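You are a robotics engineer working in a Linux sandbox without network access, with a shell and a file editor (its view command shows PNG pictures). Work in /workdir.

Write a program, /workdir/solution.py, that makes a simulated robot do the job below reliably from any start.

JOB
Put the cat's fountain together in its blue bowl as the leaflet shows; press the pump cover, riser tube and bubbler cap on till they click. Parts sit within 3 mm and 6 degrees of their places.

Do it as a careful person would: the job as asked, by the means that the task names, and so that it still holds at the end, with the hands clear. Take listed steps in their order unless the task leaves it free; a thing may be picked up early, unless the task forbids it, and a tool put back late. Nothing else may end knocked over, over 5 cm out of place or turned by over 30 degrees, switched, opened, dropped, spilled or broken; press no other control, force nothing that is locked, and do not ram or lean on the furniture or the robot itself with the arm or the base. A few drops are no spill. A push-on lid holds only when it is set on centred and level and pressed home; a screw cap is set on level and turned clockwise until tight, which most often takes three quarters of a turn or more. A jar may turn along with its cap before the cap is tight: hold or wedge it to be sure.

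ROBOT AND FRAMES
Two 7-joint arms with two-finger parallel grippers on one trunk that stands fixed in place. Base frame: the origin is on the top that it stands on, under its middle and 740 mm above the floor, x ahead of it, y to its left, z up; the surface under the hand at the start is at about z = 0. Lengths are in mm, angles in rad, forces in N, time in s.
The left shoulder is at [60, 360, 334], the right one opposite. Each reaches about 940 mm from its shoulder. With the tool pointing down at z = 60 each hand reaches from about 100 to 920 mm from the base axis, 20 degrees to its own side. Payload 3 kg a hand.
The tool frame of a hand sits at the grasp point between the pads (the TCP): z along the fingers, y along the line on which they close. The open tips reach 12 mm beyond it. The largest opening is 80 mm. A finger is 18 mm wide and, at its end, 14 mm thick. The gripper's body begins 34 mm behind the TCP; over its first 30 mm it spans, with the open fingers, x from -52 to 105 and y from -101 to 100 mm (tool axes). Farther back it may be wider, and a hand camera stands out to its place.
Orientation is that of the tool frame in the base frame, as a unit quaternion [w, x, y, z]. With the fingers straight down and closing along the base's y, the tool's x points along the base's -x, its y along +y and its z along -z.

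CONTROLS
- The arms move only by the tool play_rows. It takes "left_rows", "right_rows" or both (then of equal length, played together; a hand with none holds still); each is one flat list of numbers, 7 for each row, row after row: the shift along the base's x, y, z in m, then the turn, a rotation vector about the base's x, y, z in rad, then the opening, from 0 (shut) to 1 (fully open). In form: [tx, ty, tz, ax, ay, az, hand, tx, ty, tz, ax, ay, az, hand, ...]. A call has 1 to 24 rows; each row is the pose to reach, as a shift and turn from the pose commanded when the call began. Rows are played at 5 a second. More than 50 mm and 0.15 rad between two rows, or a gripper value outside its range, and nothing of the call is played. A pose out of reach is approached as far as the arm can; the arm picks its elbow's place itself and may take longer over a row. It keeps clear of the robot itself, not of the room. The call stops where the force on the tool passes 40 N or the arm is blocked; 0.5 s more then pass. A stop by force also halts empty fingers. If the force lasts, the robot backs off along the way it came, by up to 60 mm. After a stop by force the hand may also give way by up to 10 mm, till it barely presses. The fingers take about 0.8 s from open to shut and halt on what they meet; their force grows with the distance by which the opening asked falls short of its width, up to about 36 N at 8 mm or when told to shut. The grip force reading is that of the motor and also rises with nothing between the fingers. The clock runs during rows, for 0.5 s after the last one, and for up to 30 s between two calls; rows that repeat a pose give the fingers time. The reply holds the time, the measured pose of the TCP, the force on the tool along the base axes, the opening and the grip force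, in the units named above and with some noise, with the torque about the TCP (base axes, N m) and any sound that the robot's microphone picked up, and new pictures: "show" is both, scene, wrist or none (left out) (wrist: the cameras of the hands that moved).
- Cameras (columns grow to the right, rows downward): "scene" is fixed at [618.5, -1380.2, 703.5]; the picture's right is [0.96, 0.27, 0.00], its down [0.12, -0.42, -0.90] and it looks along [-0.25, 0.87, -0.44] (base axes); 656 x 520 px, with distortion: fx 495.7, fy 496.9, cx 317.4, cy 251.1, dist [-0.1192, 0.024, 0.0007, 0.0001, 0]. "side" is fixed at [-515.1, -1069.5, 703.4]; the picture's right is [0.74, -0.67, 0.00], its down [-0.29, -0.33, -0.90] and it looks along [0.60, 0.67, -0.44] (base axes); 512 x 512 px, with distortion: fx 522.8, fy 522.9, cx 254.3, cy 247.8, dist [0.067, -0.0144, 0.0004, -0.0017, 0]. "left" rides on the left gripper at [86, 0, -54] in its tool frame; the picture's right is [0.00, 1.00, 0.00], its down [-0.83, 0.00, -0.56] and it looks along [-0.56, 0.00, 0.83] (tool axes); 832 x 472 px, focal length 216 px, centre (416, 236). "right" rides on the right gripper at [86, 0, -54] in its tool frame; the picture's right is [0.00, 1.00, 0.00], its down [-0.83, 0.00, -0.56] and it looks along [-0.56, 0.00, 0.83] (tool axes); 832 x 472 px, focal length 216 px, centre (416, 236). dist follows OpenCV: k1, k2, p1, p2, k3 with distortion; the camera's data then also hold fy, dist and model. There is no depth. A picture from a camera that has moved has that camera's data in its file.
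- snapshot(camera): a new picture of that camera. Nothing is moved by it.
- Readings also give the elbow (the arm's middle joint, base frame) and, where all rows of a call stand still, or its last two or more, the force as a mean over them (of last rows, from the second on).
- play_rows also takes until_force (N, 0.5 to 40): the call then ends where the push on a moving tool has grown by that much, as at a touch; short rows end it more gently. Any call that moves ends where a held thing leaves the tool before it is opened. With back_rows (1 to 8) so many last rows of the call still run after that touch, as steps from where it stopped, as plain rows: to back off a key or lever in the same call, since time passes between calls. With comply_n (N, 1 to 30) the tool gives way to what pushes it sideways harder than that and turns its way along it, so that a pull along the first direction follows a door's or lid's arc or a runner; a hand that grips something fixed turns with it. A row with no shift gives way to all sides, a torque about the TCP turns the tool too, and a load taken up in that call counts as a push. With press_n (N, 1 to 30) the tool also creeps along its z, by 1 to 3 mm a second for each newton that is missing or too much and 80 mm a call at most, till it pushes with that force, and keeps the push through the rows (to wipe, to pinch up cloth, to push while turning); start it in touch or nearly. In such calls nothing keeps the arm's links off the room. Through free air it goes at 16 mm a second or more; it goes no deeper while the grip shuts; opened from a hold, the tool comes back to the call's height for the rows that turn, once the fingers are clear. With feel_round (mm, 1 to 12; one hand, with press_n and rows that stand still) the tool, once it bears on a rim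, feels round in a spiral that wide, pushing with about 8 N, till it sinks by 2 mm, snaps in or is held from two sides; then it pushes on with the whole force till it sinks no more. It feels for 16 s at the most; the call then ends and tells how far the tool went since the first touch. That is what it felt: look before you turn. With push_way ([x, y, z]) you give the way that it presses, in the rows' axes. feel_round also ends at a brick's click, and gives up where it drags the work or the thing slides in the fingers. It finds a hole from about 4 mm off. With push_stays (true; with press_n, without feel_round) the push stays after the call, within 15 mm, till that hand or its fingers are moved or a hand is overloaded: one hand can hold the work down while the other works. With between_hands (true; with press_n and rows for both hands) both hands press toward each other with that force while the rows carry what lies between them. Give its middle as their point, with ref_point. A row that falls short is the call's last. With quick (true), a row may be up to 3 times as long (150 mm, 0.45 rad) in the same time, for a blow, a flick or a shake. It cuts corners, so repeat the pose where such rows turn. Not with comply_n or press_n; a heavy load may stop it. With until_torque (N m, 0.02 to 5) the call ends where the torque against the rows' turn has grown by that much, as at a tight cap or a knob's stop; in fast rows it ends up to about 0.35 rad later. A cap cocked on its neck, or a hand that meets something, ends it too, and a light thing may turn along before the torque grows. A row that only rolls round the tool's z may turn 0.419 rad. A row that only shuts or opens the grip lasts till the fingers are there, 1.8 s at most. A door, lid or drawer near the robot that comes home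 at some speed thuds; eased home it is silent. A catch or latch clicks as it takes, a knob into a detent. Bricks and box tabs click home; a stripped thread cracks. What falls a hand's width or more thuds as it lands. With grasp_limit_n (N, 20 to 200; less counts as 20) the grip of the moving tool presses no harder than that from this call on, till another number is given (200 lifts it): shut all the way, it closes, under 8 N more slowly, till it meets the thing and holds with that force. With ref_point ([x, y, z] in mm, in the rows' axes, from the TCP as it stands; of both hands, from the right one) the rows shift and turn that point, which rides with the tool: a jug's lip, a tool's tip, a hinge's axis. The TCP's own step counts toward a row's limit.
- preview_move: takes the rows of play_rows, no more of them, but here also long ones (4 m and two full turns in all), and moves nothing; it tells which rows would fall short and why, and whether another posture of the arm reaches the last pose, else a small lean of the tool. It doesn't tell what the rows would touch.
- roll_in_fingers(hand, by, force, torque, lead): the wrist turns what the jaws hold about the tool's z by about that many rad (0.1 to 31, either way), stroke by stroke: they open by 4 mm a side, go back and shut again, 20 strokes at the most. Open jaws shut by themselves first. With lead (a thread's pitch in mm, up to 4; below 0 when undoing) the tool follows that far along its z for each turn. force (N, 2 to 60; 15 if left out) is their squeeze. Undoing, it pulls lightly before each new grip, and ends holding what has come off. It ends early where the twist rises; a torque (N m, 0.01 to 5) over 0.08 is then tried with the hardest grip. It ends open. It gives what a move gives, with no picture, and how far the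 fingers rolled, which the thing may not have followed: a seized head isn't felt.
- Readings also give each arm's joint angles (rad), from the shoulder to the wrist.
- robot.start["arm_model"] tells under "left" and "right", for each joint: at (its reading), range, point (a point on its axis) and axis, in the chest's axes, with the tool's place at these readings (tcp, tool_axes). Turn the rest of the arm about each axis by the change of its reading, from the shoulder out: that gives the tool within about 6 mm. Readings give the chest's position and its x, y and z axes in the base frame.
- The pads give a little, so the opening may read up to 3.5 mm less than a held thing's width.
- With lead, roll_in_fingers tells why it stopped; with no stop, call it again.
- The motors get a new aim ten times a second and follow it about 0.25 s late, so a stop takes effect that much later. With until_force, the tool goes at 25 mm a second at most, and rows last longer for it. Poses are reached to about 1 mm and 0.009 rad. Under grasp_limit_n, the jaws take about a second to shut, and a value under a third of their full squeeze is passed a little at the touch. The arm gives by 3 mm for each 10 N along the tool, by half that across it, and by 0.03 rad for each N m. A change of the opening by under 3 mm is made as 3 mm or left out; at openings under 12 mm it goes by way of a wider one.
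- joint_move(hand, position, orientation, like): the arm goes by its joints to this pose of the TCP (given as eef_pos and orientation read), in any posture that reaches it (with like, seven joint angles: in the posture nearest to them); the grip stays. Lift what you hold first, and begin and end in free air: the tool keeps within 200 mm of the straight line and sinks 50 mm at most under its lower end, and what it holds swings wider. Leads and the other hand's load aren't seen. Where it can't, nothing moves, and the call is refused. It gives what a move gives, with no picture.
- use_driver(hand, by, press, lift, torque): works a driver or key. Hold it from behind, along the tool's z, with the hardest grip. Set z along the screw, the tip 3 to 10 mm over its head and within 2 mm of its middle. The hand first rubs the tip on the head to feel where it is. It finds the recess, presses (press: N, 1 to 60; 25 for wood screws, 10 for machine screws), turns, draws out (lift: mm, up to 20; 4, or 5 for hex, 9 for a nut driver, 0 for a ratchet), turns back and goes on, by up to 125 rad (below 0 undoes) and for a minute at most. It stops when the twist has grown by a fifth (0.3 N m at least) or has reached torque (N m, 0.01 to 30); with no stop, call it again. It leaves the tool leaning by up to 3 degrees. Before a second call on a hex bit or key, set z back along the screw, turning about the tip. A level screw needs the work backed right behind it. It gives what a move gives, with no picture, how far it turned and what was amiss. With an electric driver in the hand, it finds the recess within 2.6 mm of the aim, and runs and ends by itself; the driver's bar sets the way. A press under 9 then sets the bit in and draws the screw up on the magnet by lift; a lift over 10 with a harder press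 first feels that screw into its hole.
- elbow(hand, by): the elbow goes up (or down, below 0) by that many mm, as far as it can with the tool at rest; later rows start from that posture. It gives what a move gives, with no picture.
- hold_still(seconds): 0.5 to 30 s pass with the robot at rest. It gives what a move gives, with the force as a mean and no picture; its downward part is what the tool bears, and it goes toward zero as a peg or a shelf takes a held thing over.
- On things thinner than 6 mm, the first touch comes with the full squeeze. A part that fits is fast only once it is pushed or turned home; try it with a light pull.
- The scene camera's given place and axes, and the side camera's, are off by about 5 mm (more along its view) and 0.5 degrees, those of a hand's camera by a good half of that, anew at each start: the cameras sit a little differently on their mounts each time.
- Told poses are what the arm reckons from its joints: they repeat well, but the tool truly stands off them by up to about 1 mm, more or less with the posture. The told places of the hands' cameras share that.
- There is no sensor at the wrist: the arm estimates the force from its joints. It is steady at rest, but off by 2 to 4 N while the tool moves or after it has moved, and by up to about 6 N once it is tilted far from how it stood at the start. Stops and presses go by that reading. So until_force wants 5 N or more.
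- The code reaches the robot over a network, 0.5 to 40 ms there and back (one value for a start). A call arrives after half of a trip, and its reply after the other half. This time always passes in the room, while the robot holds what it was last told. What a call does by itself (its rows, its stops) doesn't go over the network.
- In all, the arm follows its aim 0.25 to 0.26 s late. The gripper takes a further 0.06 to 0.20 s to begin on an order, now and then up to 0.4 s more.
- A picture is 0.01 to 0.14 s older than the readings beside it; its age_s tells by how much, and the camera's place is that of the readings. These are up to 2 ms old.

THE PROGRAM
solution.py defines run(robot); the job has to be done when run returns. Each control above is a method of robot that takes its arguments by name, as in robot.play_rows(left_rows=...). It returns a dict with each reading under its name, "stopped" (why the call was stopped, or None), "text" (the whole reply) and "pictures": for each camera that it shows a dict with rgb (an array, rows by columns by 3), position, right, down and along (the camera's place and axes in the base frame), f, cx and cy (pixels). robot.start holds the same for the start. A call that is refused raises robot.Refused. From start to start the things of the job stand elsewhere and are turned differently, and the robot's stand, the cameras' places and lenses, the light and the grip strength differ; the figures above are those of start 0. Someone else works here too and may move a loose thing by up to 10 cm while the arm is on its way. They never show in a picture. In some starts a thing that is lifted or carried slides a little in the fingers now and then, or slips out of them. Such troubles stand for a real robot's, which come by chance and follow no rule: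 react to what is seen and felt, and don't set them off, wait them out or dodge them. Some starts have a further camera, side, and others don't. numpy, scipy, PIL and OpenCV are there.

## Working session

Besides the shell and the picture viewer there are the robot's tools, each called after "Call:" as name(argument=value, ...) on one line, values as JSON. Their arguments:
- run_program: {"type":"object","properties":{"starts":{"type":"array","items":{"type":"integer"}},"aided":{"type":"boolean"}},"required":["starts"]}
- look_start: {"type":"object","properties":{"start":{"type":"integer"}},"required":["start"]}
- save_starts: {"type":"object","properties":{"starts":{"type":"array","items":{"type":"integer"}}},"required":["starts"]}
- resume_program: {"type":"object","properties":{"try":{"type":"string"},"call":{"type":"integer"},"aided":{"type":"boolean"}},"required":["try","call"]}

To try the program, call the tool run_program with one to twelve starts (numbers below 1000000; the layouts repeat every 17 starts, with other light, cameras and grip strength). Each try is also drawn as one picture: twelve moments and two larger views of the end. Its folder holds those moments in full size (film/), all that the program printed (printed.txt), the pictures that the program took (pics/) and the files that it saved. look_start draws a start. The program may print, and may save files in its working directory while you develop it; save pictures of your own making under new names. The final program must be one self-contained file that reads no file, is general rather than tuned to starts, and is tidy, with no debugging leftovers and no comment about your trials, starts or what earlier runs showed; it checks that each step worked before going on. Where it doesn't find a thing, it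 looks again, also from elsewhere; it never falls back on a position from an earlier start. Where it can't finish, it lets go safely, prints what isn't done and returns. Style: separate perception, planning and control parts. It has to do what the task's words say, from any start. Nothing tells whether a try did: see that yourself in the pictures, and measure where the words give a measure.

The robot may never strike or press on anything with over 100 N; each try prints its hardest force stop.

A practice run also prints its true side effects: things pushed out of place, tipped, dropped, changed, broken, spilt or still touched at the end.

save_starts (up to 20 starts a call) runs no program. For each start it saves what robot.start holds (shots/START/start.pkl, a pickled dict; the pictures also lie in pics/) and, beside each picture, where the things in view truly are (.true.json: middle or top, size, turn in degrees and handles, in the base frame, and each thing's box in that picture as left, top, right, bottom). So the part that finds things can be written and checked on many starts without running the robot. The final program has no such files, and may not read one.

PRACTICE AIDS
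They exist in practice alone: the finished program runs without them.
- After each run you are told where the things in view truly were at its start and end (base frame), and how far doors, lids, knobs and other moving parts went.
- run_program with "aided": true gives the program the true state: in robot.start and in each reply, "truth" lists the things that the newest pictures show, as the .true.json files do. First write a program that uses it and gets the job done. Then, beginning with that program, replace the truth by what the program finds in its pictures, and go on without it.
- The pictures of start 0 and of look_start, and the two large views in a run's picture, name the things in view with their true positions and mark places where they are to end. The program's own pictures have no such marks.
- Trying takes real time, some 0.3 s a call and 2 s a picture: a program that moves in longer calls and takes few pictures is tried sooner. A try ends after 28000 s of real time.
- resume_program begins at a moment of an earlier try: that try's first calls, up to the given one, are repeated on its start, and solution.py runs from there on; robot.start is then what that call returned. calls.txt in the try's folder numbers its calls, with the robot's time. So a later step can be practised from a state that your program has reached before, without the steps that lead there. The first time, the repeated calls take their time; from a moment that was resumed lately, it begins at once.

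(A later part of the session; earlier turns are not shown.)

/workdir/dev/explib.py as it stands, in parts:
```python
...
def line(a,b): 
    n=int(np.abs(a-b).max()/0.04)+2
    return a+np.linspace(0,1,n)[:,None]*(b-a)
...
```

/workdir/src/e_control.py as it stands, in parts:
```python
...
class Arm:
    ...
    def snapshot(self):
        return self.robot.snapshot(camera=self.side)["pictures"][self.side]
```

```bash
cd /workdir && cat src/e_control.py; for r in 443 449 441; do echo == $r; awk '/fitting ===== cap/{f=1} f' runs/050_start$r/log.txt | grep -av 'route' | grep -a -A12 -m1 'aim_cap' | tail -n +4 | cut -c1-330;  done
```

```text
# ======================================================================================
# Control
# ======================================================================================

class Blocked(Exception):
    """The robot will not go to a posture."""

    def __init__(self, joints):
        super().__init__()
        self.joints = joints


class Arm:
    """Moves one arm and keeps its latest readings."""
    MOST_ROWS = 24
    GRIP_FORCE = 40

    def __init__(self, robot, side, readings):
        self.robot, self.side, self.readings = robot, side, readings
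        self.kinematics = Kinematics(robot.start["arm_model"][side], robot.start["chest position"])
        self.opening, self.clicks = self.width, 0

    def _reading(self, name):
        return np.array(self.readings[f"{self.side}_{name}"], float)

    @property
    def joints(self):
        return self._reading("joint angles")

    @property
    def width(self):
        return float(self._reading("grip_width"))

    @property
    def squeeze(self):
        return float(self._reading("gripper_force"))

    @property
    def balls(self):
        return arm_balls(self.kinematics, self.joints)

    @property
    def pose(self):
        turn = Rotation.from_quat(np.roll(self._reading("orientation"), -1))
        return Pose(self._reading("eef_pos"), turn.as_matrix())

    def _rows(self, poses):
        here, grip = self.pose, float(np.clip(self.opening / FULL_OPENING, 0, 1))
        rows = [np.r_[shift / 1000, turn, grip] for shift, turn in map(here.step_to, poses)]
        return {f"{self.side}_rows": np.concatenate(rows).tolist()}

    def _note(self, reply):
        self.readings.update(reply)
        self.clicks += bool(re.search(r"heard:.*(snap|click)", reply["text"]))
        return reply

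    def rest(self, seconds):
        self._note(self.robot.hold_still(seconds=seconds))

    def grips(self):
        """Whether the fingers press on something; a soft thing may give way for a moment, so they feel again."""
        for _ in range(3):
            if self.squeeze > 0.35:
                break
            self.rest(0.5)
        return self.width > 2 and self.squeeze > 0.35

    def _false_alarm(self, reply):
        """Whether a move was stopped for a lost load that is still in the fingers."""
        return "held thing left" in (reply["stopped"] or "") and self.grips()

    def play(self, poses, **options):
        """Lead the tool through poses, one row each."""
        return self._note(self.robot.play_rows(**self._rows(poses), **options))

    def follow(self, corners, spacing=15.0, **options):
        """Lead the tool straight from one pose to the next, until something stops it."""
        poses = [pose for a, b in zip([self.pose, *corners], corners) for pose in a.line_to(b, spacing)]
        while True:
            rows, poses = poses[:self.MOST_ROWS], poses[self.MOST_ROWS:]
            reply = self.play(rows, **options)
            if self._false_alarm(reply):
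                poses = rows[np.argmin([np.linalg.norm(row.at - self.pose.at) for row in rows]):][1:] + poses
            elif reply["stopped"]:
                return reply
            if not poses:
                return reply

    def press_till_click(self, before):
        """Push down ever harder, until more clicks have been heard than before."""
        for force in (17, 23, 30):
            if self.clicks == before:
                self.play([self.pose] * 8, press_n=force, push_way=[0, 0, -1])

    def move_joints(self, joints):
        """Go straight in joint space, in pieces short enough to keep the way known and to be accepted."""
        start = self.joints
        goals = list(np.linspace(joints, start, int(np.abs(joints - start)[:6].max() / 1.0) + 1, endpoint=False))
        while goals:
            pose = self.kinematics.tool(goals[-1])
            turn = np.roll(Rotation.from_matrix(pose.axes).as_quat(), 1)
            try:
                reply = self._note(self.robot.joint_move(
                    hand=self.side, position=pose.at.tolist(), orientation=turn.tolist(), like=goals[-1].tolist()))
            except self.robot.Refused as refusal:
                if np.abs(goals[-1] - start).max() < 0.15:
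                    raise Blocked(goals[-1]) from refusal
                goals.append((goals[-1] + start) / 2)
                continue
            if self._false_alarm(reply):
                continue
            if reply["stopped"]:
                raise Trouble(f"the {self.side} arm was stopped on its way: {reply['stopped']}")
            start = goals.pop()

    def set_opening(self, opening, **options):
        self.opening = opening
        return self.play([self.pose], **options)

    def grasp(self, opening=0):
        self.set_opening(opening, grasp_limit_n=self.GRIP_FORCE)

    def grasp_softly(self, opening):
        """Close on a soft thing only so far; whether it comes to lie quietly in the fingers."""
        self.grasp(opening)
        widths, steady = [], True
        for seconds in (2.0, 0.5, 0.5):
            self.rest(seconds)
            widths.append(self.width)
            steady &= 0.7 < self.squeeze < 2.7 + 0.4 * (opening - self.width)
        return steady and np.ptp(widths) < 0.6

    def snapshot(self):
        return self.robot.snapshot(camera=self.side)["pictures"][self.side]
== 443
324 play_rows r t 482.9 [310.5, -350.5, 136.6] q [-1.68, -0.19, 1.58, 2.67, -2.72, -0.5, -0.2] F [0.4, 0.6, -1.3] w 22.6 26.3 {'until_force': 10}  
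325 snapshot s325_aim_cap
   # watch_held cap in grip [-1.13  0.34 -1.5 ] [-0.33  0.12] s0.83 0.82
   # aim [ 311.7 -350.7  105. ] | bowl [ 311.3 -350.8    0. ] tilt0.0 s0.80; bowl [ 311.3 -350.8    0. ] tilt0.0 s0.80; cup [ 311.7 -350.7   76.1] tilt0.0 s0.75
326 play_rows r t 483.8 [310.3, -350.3, 130.3] q [-1.74, -0.22, 1.63, 2.68, -2.66, -0.48, -0.28] F [0.2, -1.1, 0.2] w 22.6 26.7   
327 play_rows r t 485.9 [311.5, -349.5, 121.0] q [-1.86, -0.26, 1.72, 2.69, -2.56, -0.48, -0.39] F [-1.4, -0.6, 8.9] w 22.6 27.3 {'until_force': 15}  
328 play_rows r t 488.0 [312.0, -349.8, 119.7] q [-1.87, -0.26, 1.74, 2.69, -2.56, -0.48, -0.4] F [-2.9, -0.5, 15.8] w 22.8 26.5 {'press_n': 17, 'push_way': [0, 0, -1]}  ['heard: snap']
329 play_rows r t 490.4 [311.8, -350.0, 119.9] q [-1.87, -0.26, 1.73, 2.69, -2.56, -0.48, -0.4] F [-1.5, 0.0, -0.8] w 31.7 0.1   
330 play_rows r t 491.5 [311.2, -349.5, 140.7] q [-1.63, -0.25, 1.51, 2.68, -2.64, -0.53, -0.31] F [-1.6, -0.3, -0.9] w 31.7 0.0   
331 snapshot s331_check_seated_cap
== 449
312 play_rows r t 460.2 [310.9, -351.2, 136.1] q [-1.39, 0.19, 1.56, 2.67, 2.73, -0.5, 0.53] F [0.3, 0.5, 0.7] w 22.3 43.0 {'until_force': 10}  
313 snapshot s313_aim_cap
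   # watch_held cap in grip [ 0.62 -0.38 -1.18] [-0.14  0.04] s0.78 0.77
   # aim [ 309.7 -350.5  105.3] | bowl [ 310.5 -349.1    0.3] tilt0.0 s0.80; bowl [ 310.5 -349.1    0.3] tilt0.0 s0.80; cup [ 309.7 -350.5   76.3] tilt0.0 s0.76
314 play_rows r t 461.1 [309.3, -350.7, 130.2] q [-1.31, 0.22, 1.5, 2.68, 2.66, -0.49, 0.63] F [0.1, -0.6, 1.5] w 22.3 43.6   
315 play_rows r t 463.3 [311.3, -350.5, 120.8] q [-1.18, 0.24, 1.38, 2.68, 2.6, -0.48, 0.7] F [-0.6, 1.2, 11.1] w 22.3 42.7 {'until_force': 15}  
316 play_rows r t 465.4 [311.4, -350.5, 120.7] q [-1.18, 0.24, 1.38, 2.68, 2.6, -0.48, 0.7] F [0.4, 1.1, 15.6] w 22.3 43.1 {'press_n': 17, 'push_way': [0, 0, -1]}  
317 play_rows r t 467.6 [311.9, -350.0, 119.4] q [-1.17, 0.24, 1.37, 2.68, 2.59, -0.47, 0.7] F [-0.7, 0.8, 22.6] w 22.3 43.1 {'press_n': 23, 'push_way': [0, 0, -1]}  ['heard: snap']
318 play_rows r t 469.3 [311.9, -350.0, 119.6] q [-1.17, 0.24, 1.38, 2.68, 2.6, -0.47, 0.7] F [0.3, 0.0, 1.5] w 32.4 0.0   
319 play_rows r t 470.5 [310.7, -350.7, 139.9] q [-1.42, 0.24, 1.62, 2.68, 2.64, -0.53, 0.65] F [0.7, -0.4, 0.5] w 32.4 0.0   
== 441
345 play_rows r t 512.5 [314.8, -350.8, 133.8] q [1.84, -0.22, -1.66, 2.66, 2.69, -0.5, 1.11] F [-0.8, -0.6, 0.5] w 23.0 33.0 {'until_force': 10}  
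346 snapshot s346_aim_cap
   # watch_held cap in grip [-1.64  0.23  0.72] [-0.41 -0.09] s0.75 0.75
   # aim [ 316.8 -351.9  104.7] | bowl [ 315.9 -352.3   -0.3] tilt0.0 s0.79; bowl [ 315.9 -352.3   -0.3] tilt0.0 s0.79; cup [ 316.8 -351.9   75.7] tilt0.0 s0.81
347 play_rows r t 513.5 [316.2, -350.6, 128.2] q [1.87, -0.23, -1.67, 2.68, 2.62, -0.48, 1.19] F [-0.6, -1.7, 1.0] w 23.0 32.9   
348 play_rows r t 515.8 [315.9, -351.0, 118.3] q [2.0, -0.25, -1.78, 2.68, 2.56, -0.47, 1.27] F [-2.1, -0.5, 9.3] w 23.0 33.0 {'until_force': 15}  
349 play_rows r t 518.0 [316.2, -350.9, 117.2] q [2.01, -0.25, -1.8, 2.68, 2.55, -0.47, 1.28] F [-2.5, -0.4, 18.0] w 23.0 33.1 {'press_n': 17, 'push_way': [0, 0, -1]}  ['heard: snap']
350 play_rows r t 520.2 [316.1, -350.9, 117.4] q [2.01, -0.25, -1.79, 2.68, 2.55, -0.47, 1.28] F [-0.7, -1.1, 0.2] w 32.0 0.1   
351 play_rows r t 521.4 [316.3, -351.0, 138.5] q [1.77, -0.24, -1.58, 2.66, 2.65, -0.52, 1.15] F [-0.4, -1.2, -0.2] w 32.0 0.1   
352 snapshot s352_check_seated_cap
```

```bash
cd /workdir && sed -n '322,332p' runs/050_start443/calls.txt | cut -c1-200; cp solution.py /tmp/solution_050.py; cat > solution.py <<'EOF'
EASE = False
def run(robot):
    def show(tag, r): print(tag, r['time'], r['right_eef_pos'], r['right_force'], r['right_grip_width'])
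    show('start', robot.start)
    if EASE:
        show('ease', robot.play_rows(right_rows=[0,0,0,0,0,0,0]*2))
    show('open', robot.play_rows(right_rows=[0,0,0,0,0,0,32/80]))
    show('rise', robot.play_rows(right_rows=[0,0,0.01,0,0,0,32/80, 0,0,0.021,0,0,0,32/80]))
    robot.snapshot(camera='right')
EOF
```

```text
322 488.0 s play_rows
323 490.4 s play_rows
324 491.5 s play_rows
325 491.5 s snapshot
326 493.0 s joint_move
327 495.0 s joint_move
328 496.9 s joint_move
329 496.9 s snapshot
330 498.0 s play_rows
331 499.7 s play_rows
332 502.9 s joint_move
```

Call:
resume_program(try="050_start443", call=328)

```text
start 443: the program ran to its end; ended at 497 s after 3 calls; force stops 0; side effects: none; picture: runs/051_start443/film.png
truly, at the start (base frame, mm): fountain bowl middle [310.0, -350.0, 30.0], turned -90.0 degrees; pump motor middle [173.0, -330.0, 11.0], turned -95.0 degrees; impeller middle [144.0, -457.0, 18.0], turned -72.0 degrees; foam sleeve middle [221.0, -539.0, 13.0], turned -94.0 degrees; filter holder middle [375.0, -560.0, 11.0], turned -65.0 degrees; charcoal cartridge middle [168.0, -647.0, 8.0], turned -88.0 degrees; charcoal cartridge middle [219.0, -732.0, 8.0], turned -55.0 degrees; drinking disc middle [381.0, -145.0, 11.0], turned -98.0 degrees; spout cup middle [97.0, -115.0, 14.0], turned -128.0 degrees; pump cover middle [101.0, -193.0, 15.0], turned -116.0 degrees; riser tube middle [161.0, -573.0, 35.0], turned -73.0 degrees; bubbler cap middle [402.0, -719.0, 8.0], turned -67.0 degrees; white clothespin middle [235.0, 15.0, 8.0], turned 14.0 degrees; yellow t-shirt middle [416.0, 261.0, 2.0], its own corners (two of the hem, then the upper outer ends) [[166.0, 398.0, 2.0], [207.0, 67.0, 2.0], [561.0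, 24.0, 3.0], [499.0, 525.0, 3.0]], the middle of its top edge [617.0, 285.0, 2.0], 100% lying open; impeller stand middle [144.0, -457.0, 6.0], turned -72.0 degrees
truly, at the end (base frame, mm): fountain bowl middle [311.0, -350.0, 30.0], turned -92.0 degrees; pump motor middle [311.0, -350.0, 17.0], turned 100.0 degrees; impeller middle [311.0, -350.0, 25.0], turned 133.0 degrees; foam sleeve middle [309.0, -351.0, 19.0], turned -122.0 degrees; filter holder middle [311.0, -350.0, 47.0], turned -93.0 degrees; charcoal cartridge middle [308.0, -405.0, 47.0], turned -20.0 degrees; charcoal cartridge middle [314.0, -294.0, 47.0], turned -56.0 degrees; drinking disc middle [311.0, -350.0, 65.0], turned -158.0 degrees; spout cup middle [311.0, -350.0, 90.0], turned 142.0 degrees; pump cover middle [311.0, -350.0, 39.0], turned -161.0 degrees; riser tube middle [311.0, -350.0, 78.0], turned -13.0 degrees; bubbler cap middle [311.0, -350.0, 113.0], turned 115.0 degrees; yellow t-shirt middle [416.0, 261.0, 2.0], its own corners (two of the hem, then the upper outer ends) [[166.0, 398.0, 2.0], [207.0, 67.0, 2.0], [561.0, 24.0, 3.0], [499.0, 525.0, 3.0]], the middle of its top edge [617.0, 285.0, 2.0], 100% lying open; fountain leaflet middle [604.0, -400.0, 133.0], turned -90.0 degrees; impeller stand middle [144.0, -458.0, 6.0], turned -72.0 degrees; white clothespin middle [235.0, 15.0, 8.0], turned 14.0 degrees
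start 495.7 [329.4, -288.6, 168.7] [-0.2, -1.1, -0.8] 31.9
open 496.4 [329.4, -288.6, 168.7] [0.3, -0.5, -1.7] 31.9
rise 497.3 [329.4, -288.4, 189.2] [0.0, -1.5, -1.4] 31.9
```

Call:
resume_program(try="050_start443", call=322)

```text
start 443: the program ran to its end; ended at 490 s after 3 calls; force stops 0; side effects: none; picture: runs/052_start443/film.png
truly, at the start (base frame, mm): fountain bowl middle [310.0, -350.0, 30.0], turned -90.0 degrees; pump motor middle [173.0, -330.0, 11.0], turned -95.0 degrees; impeller middle [144.0, -457.0, 18.0], turned -72.0 degrees; foam sleeve middle [221.0, -539.0, 13.0], turned -94.0 degrees; filter holder middle [375.0, -560.0, 11.0], turned -65.0 degrees; charcoal cartridge middle [168.0, -647.0, 8.0], turned -88.0 degrees; charcoal cartridge middle [219.0, -732.0, 8.0], turned -55.0 degrees; drinking disc middle [381.0, -145.0, 11.0], turned -98.0 degrees; spout cup middle [97.0, -115.0, 14.0], turned -128.0 degrees; pump cover middle [101.0, -193.0, 15.0], turned -116.0 degrees; riser tube middle [161.0, -573.0, 35.0], turned -73.0 degrees; bubbler cap middle [402.0, -719.0, 8.0], turned -67.0 degrees; white clothespin middle [235.0, 15.0, 8.0], turned 14.0 degrees; yellow t-shirt middle [416.0, 261.0, 2.0], its own corners (two of the hem, then the upper outer ends) [[166.0, 398.0, 2.0], [207.0, 67.0, 2.0], [561.0, 24.0, 3.0], [499.0, 525.0, 3.0]], the middle of its top edge [617.0, 285.0, 2.0], 100% lying open; impeller stand middle [144.0, -457.0, 6.0], turned -72.0 degrees
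truly, at the end (base frame, mm): fountain bowl middle [311.0, -350.0, 30.0], turned -92.0 degrees; pump motor middle [311.0, -350.0, 17.0], turned 100.0 degrees; impeller middle [311.0, -350.0, 25.0], turned 133.0 degrees; foam sleeve middle [309.0, -351.0, 19.0], turned -122.0 degrees; filter holder middle [311.0, -350.0, 47.0], turned -93.0 degrees; charcoal cartridge middle [308.0, -405.0, 47.0], turned -20.0 degrees; charcoal cartridge middle [314.0, -294.0, 47.0], turned -56.0 degrees; drinking disc middle [311.0, -350.0, 65.0], turned -158.0 degrees; spout cup middle [311.0, -350.0, 90.0], turned 142.0 degrees; pump cover middle [311.0, -350.0, 39.0], turned -161.0 degrees; riser tube middle [311.0, -350.0, 78.0], turned -13.0 degrees; bubbler cap middle [311.0, -350.0, 113.0], turned 115.0 degrees; impeller stand middle [144.0, -458.0, 6.0], turned -72.0 degrees; yellow t-shirt middle [416.0, 261.0, 2.0], its own corners (two of the hem, then the upper outer ends) [[166.0, 398.0, 2.0], [207.0, 67.0, 2.0], [561.0, 24.0, 3.0], [499.0, 525.0, 3.0]], the middle of its top edge [617.0, 285.0, 2.0], 100% lying open; fountain leaflet middle [604.0, -400.0, 133.0], turned -90.0 degrees; white clothespin middle [235.0, 15.0, 8.0], turned 14.0 degrees
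start 487.3 [311.5, -350.0, 118.5] [-1.7, -2.3, 17.0] 23.0
open 489.2 [311.4, -350.2, 118.7] [-1.7, -0.3, -0.2] 31.9
rise 490.1 [310.9, -349.5, 135.5] [-1.8, 0.1, -0.4] 31.9
```

```bash
cd /workdir && cat > solution.py <<'EOF'
import numpy as np
def run(robot):
    r = robot.start; home = np.array(r['right_eef_pos']); 
    def rows(r, ps, g): return [v for p in ps for v in [*((np.array(p) - r['right_eef_pos']) / 1000), 0, 0, 0, g]]
    rng = np.random.default_rng(1); out = {0: [], 1: []}
    for k in range(40):
        ease = k % 2
        if ease:
            r = robot.play_rows(right_rows=rows(r, [r['right_eef_pos']] * 2, 0))
            f = r['right_force'][2]
        else: f = r['right_force'][2]
        r = robot.play_rows(right_rows=rows(r, [r['right_eef_pos']], 0.4))
        r = robot.play_rows(right_rows=rows(r, [home + (0, 0, 10), home + (0, 0, 21)], 0.4))
        t = {x['name']: x for x in robot.snapshot(camera='right')['truth']}
        c, b = t['bubbler cap']['centre'], t['fountain bowl']['centre']
        out[ease].append('%.0f:%s' % (f, np.round(np.subtract(c, b) - (0, 0, 83), 1).tolist()))
        if np.linalg.norm(np.subtract(c, b) - (0, 0, 83)) > 2.5: print('JUMP', k, ease)
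        r = robot.play_rows(right_rows=rows(r, [home + (0, 0, 10), home + (0, 0, 3)], 0.4))
        r = robot.play_rows(right_rows=rows(r, [r['right_eef_pos']], 0), grasp_limit_n=40)
        r = robot.play_rows(right_rows=rows(r, [np.r_[home[:2] + rng.normal(0, 0.7, 2), r['right_eef_pos'][2]]], 0))
        r = robot.play_rows(right_rows=rows(r, [r['right_eef_pos']] * 8, 0), press_n=(17, 17, 23, 23)[k % 4], push_way=[0, 0, -1])
    for e in out: print(e, ' '.join(out[e]))
EOF
```

```text
(no output)
```

Call:
resume_program(try="050_start443", call=322, aided=true)

```text
start 443: the program ran to its end; ended at 808 s after 300 calls; force stops 0; side effects: wj bubbler is still touched; picture: runs/053_start443/film.png
truly, at the start (base frame, mm): fountain bowl middle [310.0, -350.0, 30.0], turned -90.0 degrees; pump motor middle [173.0, -330.0, 11.0], turned -95.0 degrees; impeller middle [144.0, -457.0, 18.0], turned -72.0 degrees; foam sleeve middle [221.0, -539.0, 13.0], turned -94.0 degrees; filter holder middle [375.0, -560.0, 11.0], turned -65.0 degrees; charcoal cartridge middle [168.0, -647.0, 8.0], turned -88.0 degrees; charcoal cartridge middle [219.0, -732.0, 8.0], turned -55.0 degrees; drinking disc middle [381.0, -145.0, 11.0], turned -98.0 degrees; spout cup middle [97.0, -115.0, 14.0], turned -128.0 degrees; pump cover middle [101.0, -193.0, 15.0], turned -116.0 degrees; riser tube middle [161.0, -573.0, 35.0], turned -73.0 degrees; bubbler cap middle [402.0, -719.0, 8.0], turned -67.0 degrees; white clothespin middle [235.0, 15.0, 8.0], turned 14.0 degrees; yellow t-shirt middle [416.0, 261.0, 2.0], its own corners (two of the hem, then the upper outer ends) [[166.0, 398.0, 2.0], [207.0, 67.0, 2.0], [561.0, 24.0, 3.0], [499.0,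 525.0, 3.0]], the middle of its top edge [617.0, 285.0, 2.0], 100% lying open; impeller stand middle [144.0, -457.0, 6.0], turned -72.0 degrees
truly, at the end (base frame, mm): fountain bowl middle [311.0, -350.0, 30.0], turned -92.0 degrees; filter holder middle [311.0, -350.0, 47.0], turned -93.0 degrees; drinking disc middle [311.0, -350.0, 65.0], turned -160.0 degrees; spout cup middle [311.0, -350.0, 90.0], turned 137.0 degrees; bubbler cap middle [311.0, -350.0, 113.0], turned 111.0 degrees; impeller stand middle [144.0, -458.0, 6.0], turned -72.0 degrees; yellow t-shirt middle [416.0, 261.0, 2.0], its own corners (two of the hem, then the upper outer ends) [[166.0, 398.0, 2.0], [207.0, 67.0, 2.0], [561.0, 24.0, 3.0], [499.0, 525.0, 3.0]], the middle of its top edge [617.0, 285.0, 2.0], 100% lying open; fountain leaflet middle [604.0, -400.0, 133.0], turned -90.0 degrees; white clothespin middle [235.0, 15.0, 8.0], turned 14.0 degrees; folded blue t-shirt middle [448.0, 672.0, 31.0], turned -89.0 degrees; folded green t-shirt middle [446.0, 675.0, 10.0], turned -91.0 degrees
JUMP 3 1
JUMP 7 1
JUMP 11 1
JUMP 12 0
JUMP 14 0
JUMP 16 0
JUMP 20 0
JUMP 22 0
JUMP 24 0
JUMP 27 1
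JUMP 28 0
JUMP 31 1
JUMP 32 0
JUMP 35 1
JUMP 36 0
JUMP 39 1
0 17:[0.0, 0.0, 0.0] 17:[0.0, 0.0, 0.0] 23:[0.0, 0.0, 0.0] 14:[0.0, -2.0, 0.0] 23:[0.0, 0.0, 0.0] 16:[0.0, -1.0, 0.0] 25:[2.0, 4.0, 1.0] 19:[0.0, 4.0, 0.0] 23:[2.0, 2.0, 0.0] 18:[0.0, 0.0, 0.0] 23:[2.0, 3.0, 0.0] 16:[0.0, -3.0, 0.0] 21:[1.0, 3.0, 0.0] 20:[1.0, 1.0, 0.0] 23:[2.0, 2.0, 0.0] 17:[0.0, -1.0, 0.0] 24:[3.0, 3.0, 0.0] 16:[1.0, 0.0, 0.0] 23:[2.0, 3.0, 0.0] 16:[0.0, 0.0, 0.0]
1 16:[0.0, 0.0, 0.0] 22:[1.0, 3.0, 0.0] 15:[0.0, 0.0, 0.0] 23:[1.0, 4.0, 0.0] 16:[0.0, 0.0, 0.0] 21:[1.0, 3.0, 0.0] 14:[0.0, 1.0, 0.0] 24:[1.0, 1.0, 0.0] 15:[0.0, -1.0, 0.0] 24:[1.0, 1.0, 0.0] 17:[0.0, 0.0, 0.0] 23:[1.0, 2.0, 0.0] 19:[0.0, 0.0, 0.0] 23:[2.0, 3.0, 0.0] 17:[0.0, -1.0, 0.0] 20:[2.0, 2.0, 0.0] 15:[1.0, 0.0, 0.0] 23:[1.0, 3.0, 0.0] 16:[1.0, 0.0, 0.0] 24:[2.0, 3.0, 0.0]
```

```bash
cd /workdir && cat > solution.py <<'EOF'
import numpy as np
def run(robot):
    r = robot.start; home = np.array(r['right_eef_pos']); 
    def rows(r, ps, g): return [v for p in ps for v in [*((np.array(p) - r['right_eef_pos']) / 1000), 0, 0, 0, g]]
    def st(r):
        t = {x['name']: x for x in robot.snapshot(camera='right')['truth']}
        c, b = t['bubbler cap']['centre'], t['fountain bowl']['centre']
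        return 'F%s p%s c%s t%s' % (np.round(r['right_force']).astype(int).tolist(), np.round(r['right_eef_pos'] - home, 1).tolist(), np.round(np.subtract(c, b) - (0, 0, 83)).astype(int).tolist(), t['bubbler cap'].get('tilt'))
    for k in range(12):
        ease = k % 2; line = ['press ' + st(r)]
        if ease:
            for _ in range(4):
                if r['right_force'][2] < 4: break
                r = robot.play_rows(right_rows=rows(r, [r['right_eef_pos'] + np.array([0, 0, 1.0])] * 2, 0))
                line.append('F%.0f z%.1f' % (r['right_force'][2], r['right_eef_pos'][2] - home[2]))
            line.append('ease ' + st(r))
        r = robot.play_rows(right_rows=rows(r, [r['right_eef_pos']], 0.4))
        line.append('open ' + st(r))
        print(k, ' | '.join(line))
        r = robot.play_rows(right_rows=rows(r, [home + (0, 0, 3)], 0.4))
        r = robot.play_rows(right_rows=rows(r, [r['right_eef_pos']], 0), grasp_limit_n=40)
        r = robot.play_rows(right_rows=rows(r, [np.r_[home[:2], r['right_eef_pos'][2]]], 0))
        r = robot.play_rows(right_rows=rows(r, [r['right_eef_pos']] * 8, 0), press_n=23, push_way=[0, 0, -1])
EOF
```

```text
(no output)
```

Call:
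resume_program(try="050_start443", call=322, aided=true)

```text
start 443: the program ran to its end; ended at 585 s after 114 calls; force stops 0; side effects: wj bubbler is still touched; picture: runs/054_start443/film.png
truly, at the start (base frame, mm): fountain bowl middle [310.0, -350.0, 30.0], turned -90.0 degrees; pump motor middle [173.0, -330.0, 11.0], turned -95.0 degrees; impeller middle [144.0, -457.0, 18.0], turned -72.0 degrees; foam sleeve middle [221.0, -539.0, 13.0], turned -94.0 degrees; filter holder middle [375.0, -560.0, 11.0], turned -65.0 degrees; charcoal cartridge middle [168.0, -647.0, 8.0], turned -88.0 degrees; charcoal cartridge middle [219.0, -732.0, 8.0], turned -55.0 degrees; drinking disc middle [381.0, -145.0, 11.0], turned -98.0 degrees; spout cup middle [97.0, -115.0, 14.0], turned -128.0 degrees; pump cover middle [101.0, -193.0, 15.0], turned -116.0 degrees; riser tube middle [161.0, -573.0, 35.0], turned -73.0 degrees; bubbler cap middle [402.0, -719.0, 8.0], turned -67.0 degrees; white clothespin middle [235.0, 15.0, 8.0], turned 14.0 degrees; yellow t-shirt middle [416.0, 261.0, 2.0], its own corners (two of the hem, then the upper outer ends) [[166.0, 398.0, 2.0], [207.0, 67.0, 2.0], [561.0, 24.0, 3.0], [499.0, 525.0, 3.0]], the middle of its top edge [617.0, 285.0, 2.0], 100% lying open; impeller stand middle [144.0, -457.0, 6.0], turned -72.0 degrees
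truly, at the end (base frame, mm): fountain bowl middle [311.0, -350.0, 30.0], turned -92.0 degrees; filter holder middle [311.0, -350.0, 47.0], turned -93.0 degrees; drinking disc middle [312.0, -350.0, 65.0], turned -158.0 degrees; spout cup middle [312.0, -350.0, 90.0], turned 142.0 degrees; bubbler cap middle [313.0, -350.0, 113.0], turned 115.0 degrees; impeller stand middle [144.0, -458.0, 6.0], turned -72.0 degrees; yellow t-shirt middle [416.0, 261.0, 2.0], its own corners (two of the hem, then the upper outer ends) [[166.0, 398.0, 2.0], [207.0, 67.0, 2.0], [561.0, 24.0, 3.0], [499.0, 525.0, 3.0]], the middle of its top edge [617.0, 285.0, 2.0], 100% lying open; fountain leaflet middle [604.0, -400.0, 133.0], turned -90.0 degrees; white clothespin middle [235.0, 15.0, 8.0], turned 14.0 degrees; folded blue t-shirt middle [448.0, 672.0, 31.0], turned -89.0 degrees; folded green t-shirt middle [446.0, 675.0, 10.0], turned -91.0 degrees
0 press F[-2, -2, 17] p[0.0, 0.0, 0.0] c[0, 0, 0] t0 | open F[-2, 0, 0] p[-0.1, -0.2, 0.2] c[0, 0, 0] t0
1 press F[-4, -1, 25] p[1.1, -0.3, -2.2] c[2, 0, 0] t1 | F21 z-2.2 | F17 z-2.2 | F12 z-2.1 | F9 z-2.1 | ease F[-1, 0, 9] p[1.1, 0.1, -2.1] c[2, 0, 0] t1 | open F[0, 0, -2] p[1.1, 0.0, -2.0] c[0, 0, 0] t0
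2 press F[-2, -2, 21] p[0.7, -0.1, -2.2] c[1, 0, 0] t1 | open F[0, -1, 0] p[0.6, -0.1, -2.0] c[0, 0, 0] t0
3 press F[-5, 0, 21] p[0.0, -0.1, -2.3] c[1, 0, 0] t0 | F17 z-2.3 | F13 z-2.2 | F9 z-2.2 | F5 z-2.1 | ease F[-2, 1, 5] p[0.2, -0.2, -2.1] c[1, 0, 0] t1 | open F[-1, 0, 1] p[0.1, -0.2, -2.1] c[1, 0, 0] t0
4 press F[-2, -1, 25] p[0.5, -0.1, 1.0] c[1, 0, 0] t1 | open F[0, 0, -1] p[0.4, 0.0, 1.2] c[1, 3, 0] t2
5 press F[-6, 0, 21] p[-0.5, -0.1, -2.4] c[0, 0, 0] t0 | F17 z-2.4 | F12 z-2.4 | F8 z-2.4 | F4 z-2.4 | ease F[-3, 0, 4] p[-0.4, -0.2, -2.4] c[1, 0, 0] t0 | open F[-1, 0, 0] p[-0.5, -0.2, -2.3] c[0, 0, 0] t0
6 press F[-2, -2, 23] p[1.3, 0.0, 1.0] c[1, 0, 0] t1 | open F[-1, 1, -1] p[1.1, 0.0, 1.3] c[2, 3, 0] t2
7 press F[-5, -2, 22] p[-0.4, -0.4, -2.2] c[1, 0, 0] t1 | F22 z-2.2 | F18 z-2.2 | F13 z-2.2 | F9 z-2.2 | ease F[-2, -2, 9] p[-0.3, -0.4, -2.2] c[1, 0, 0] t0 | open F[0, -1, 0] p[-0.3, -0.5, -2.2] c[0, 0, 0] t0
8 press F[-1, 0, 24] p[0.6, 0.0, 0.5] c[1, 0, 0] t1 | open F[0, 0, -1] p[0.6, -0.1, 0.8] c[2, 3, 0] t2
9 press F[-4, -2, 20] p[-0.1, -0.1, -2.2] c[1, 0, 0] t0 | F16 z-2.2 | F12 z-2.2 | F8 z-2.1 | F4 z-2.1 | ease F[-1, -2, 4] p[0.0, -0.1, -2.1] c[1, 0, 0] t0 | open F[0, -2, 0] p[-0.1, -0.1, -2.0] c[0, 0, 0] t0
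10 press F[-2, -1, 24] p[0.9, -0.1, 0.9] c[2, 0, 0] t1 | open F[0, -1, -1] p[0.8, -0.2, 1.1] c[0, 0, 0] t0
11 press F[-4, 1, 23] p[-0.2, -0.3, -2.2] c[1, 0, 0] t0 | F19 z-2.2 | F15 z-2.2 | F11 z-2.2 | F7 z-2.2 | ease F[0, 2, 7] p[0.0, -0.2, -2.2] c[1, 0, 0] t0 | open F[0, 2, -2] p[-0.1, -0.2, -2.0] c[0, -1, 0] t0
```

```bash
cd /workdir && cat > solution.py <<'EOF'
import numpy as np
def run(robot):
    r = robot.start; home = np.array(r['right_eef_pos']); 
    def rows(r, ps, g): return [v for p in ps for v in [*((np.array(p) - r['right_eef_pos']) / 1000), 0, 0, 0, g]]
    out = {0: [], 1: []}
    for k in range(40):
        ease = k // 2 % 2; f = r['right_force'][2]; z = r['right_eef_pos'][2] - home[2]
        if ease: r = robot.play_rows(right_rows=rows(r, [r['right_eef_pos'] + np.array([0, 0, (f - 3) / 4])] * 2, 0))
        g = r['right_force'][2]
        r = robot.play_rows(right_rows=rows(r, [r['right_eef_pos']], 0.4))
        t = {x['name']: x for x in robot.snapshot(camera='right')['truth']}
        out[ease].append('%.0f>%.0f z%.0f %.0f' % (f, g, z, np.linalg.norm(np.subtract(t['bubbler cap']['centre'], t['fountain bowl']['centre']) - (0, 0, 83))))
        for _ in range(2): r = robot.play_rows(right_rows=rows(r, [home + (0, 0, 3)], 0.4))
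        r = robot.play_rows(right_rows=rows(r, [r['right_eef_pos']], 0), grasp_limit_n=40)
        r = robot.play_rows(right_rows=rows(r, [np.r_[home[:2], r['right_eef_pos'][2]]], 0))
        r = robot.play_rows(right_rows=rows(r, [r['right_eef_pos']] * 8, 0), press_n=23, push_way=[0, 0, -1])
    for e in out: print(e, ' | '.join(out[e]))
EOF
```

```text
(no output)
```

Call:
resume_program(try="050_start443", call=322, aided=true)

```text
start 443: the program ran to its end; ended at 784 s after 300 calls; force stops 0; side effects: wj bubbler is still touched; picture: runs/055_start443/film.png
truly, at the start (base frame, mm): fountain bowl middle [310.0, -350.0, 30.0], turned -90.0 degrees; pump motor middle [173.0, -330.0, 11.0], turned -95.0 degrees; impeller middle [144.0, -457.0, 18.0], turned -72.0 degrees; foam sleeve middle [221.0, -539.0, 13.0], turned -94.0 degrees; filter holder middle [375.0, -560.0, 11.0], turned -65.0 degrees; charcoal cartridge middle [168.0, -647.0, 8.0], turned -88.0 degrees; charcoal cartridge middle [219.0, -732.0, 8.0], turned -55.0 degrees; drinking disc middle [381.0, -145.0, 11.0], turned -98.0 degrees; spout cup middle [97.0, -115.0, 14.0], turned -128.0 degrees; pump cover middle [101.0, -193.0, 15.0], turned -116.0 degrees; riser tube middle [161.0, -573.0, 35.0], turned -73.0 degrees; bubbler cap middle [402.0, -719.0, 8.0], turned -67.0 degrees; white clothespin middle [235.0, 15.0, 8.0], turned 14.0 degrees; yellow t-shirt middle [416.0, 261.0, 2.0], its own corners (two of the hem, then the upper outer ends) [[166.0, 398.0, 2.0], [207.0, 67.0, 2.0], [561.0, 24.0, 3.0], [499.0, 525.0, 3.0]], the middle of its top edge [617.0, 285.0, 2.0], 100% lying open; impeller stand middle [144.0, -457.0, 6.0], turned -72.0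 degrees
truly, at the end (base frame, mm): fountain bowl middle [311.0, -350.0, 30.0], turned -92.0 degrees; filter holder middle [311.0, -349.0, 47.0], turned -93.0 degrees; drinking disc middle [312.0, -350.0, 65.0], turned -161.0 degrees; spout cup middle [312.0, -350.0, 90.0], turned 136.0 degrees; bubbler cap middle [312.0, -350.0, 113.0], turned 110.0 degrees; impeller stand middle [144.0, -458.0, 6.0], turned -72.0 degrees; yellow t-shirt middle [416.0, 261.0, 2.0], its own corners (two of the hem, then the upper outer ends) [[166.0, 398.0, 2.0], [207.0, 67.0, 2.0], [561.0, 24.0, 3.0], [499.0, 525.0, 3.0]], the middle of its top edge [617.0, 285.0, 2.0], 100% lying open; fountain leaflet middle [604.0, -400.0, 133.0], turned -90.0 degrees; white clothespin middle [235.0, 15.0, 8.0], turned 14.0 degrees; folded blue t-shirt middle [448.0, 672.0, 31.0], turned -89.0 degrees; folded green t-shirt middle [446.0, 675.0, 10.0], turned -91.0 degrees
0 17>17 z0 0 | 21>21 z1 3 | 23>23 z1 4 | 24>24 z1 5 | 22>22 z1 0 | 23>23 z1 0 | 24>24 z1 5 | 20>20 z1 4 | 22>22 z1 4 | 23>23 z1 4 | 24>24 z1 4 | 23>23 z1 1 | 23>23 z1 0 | 23>23 z1 4 | 23>23 z1 4 | 24>24 z1 3 | 23>23 z1 3 | 22>22 z1 4 | 23>23 z1 4 | 23>23 z1 1
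1 20>4 z1 4 | 23>4 z-1 0 | 24>3 z1 4 | 23>5 z1 4 | 24>1 z1 4 | 25>1 z1 0 | 26>3 z1 2 | 22>7 z1 4 | 23>4 z1 4 | 24>6 z1 5 | 23>4 z1 2 | 23>3 z1 4 | 22>3 z1 4 | 22>4 z1 0 | 22>7 z1 3 | 24>3 z1 3 | 23>8 z1 4 | 23>9 z1 0 | 19>8 z1 3 | 22>5 z1 0
```

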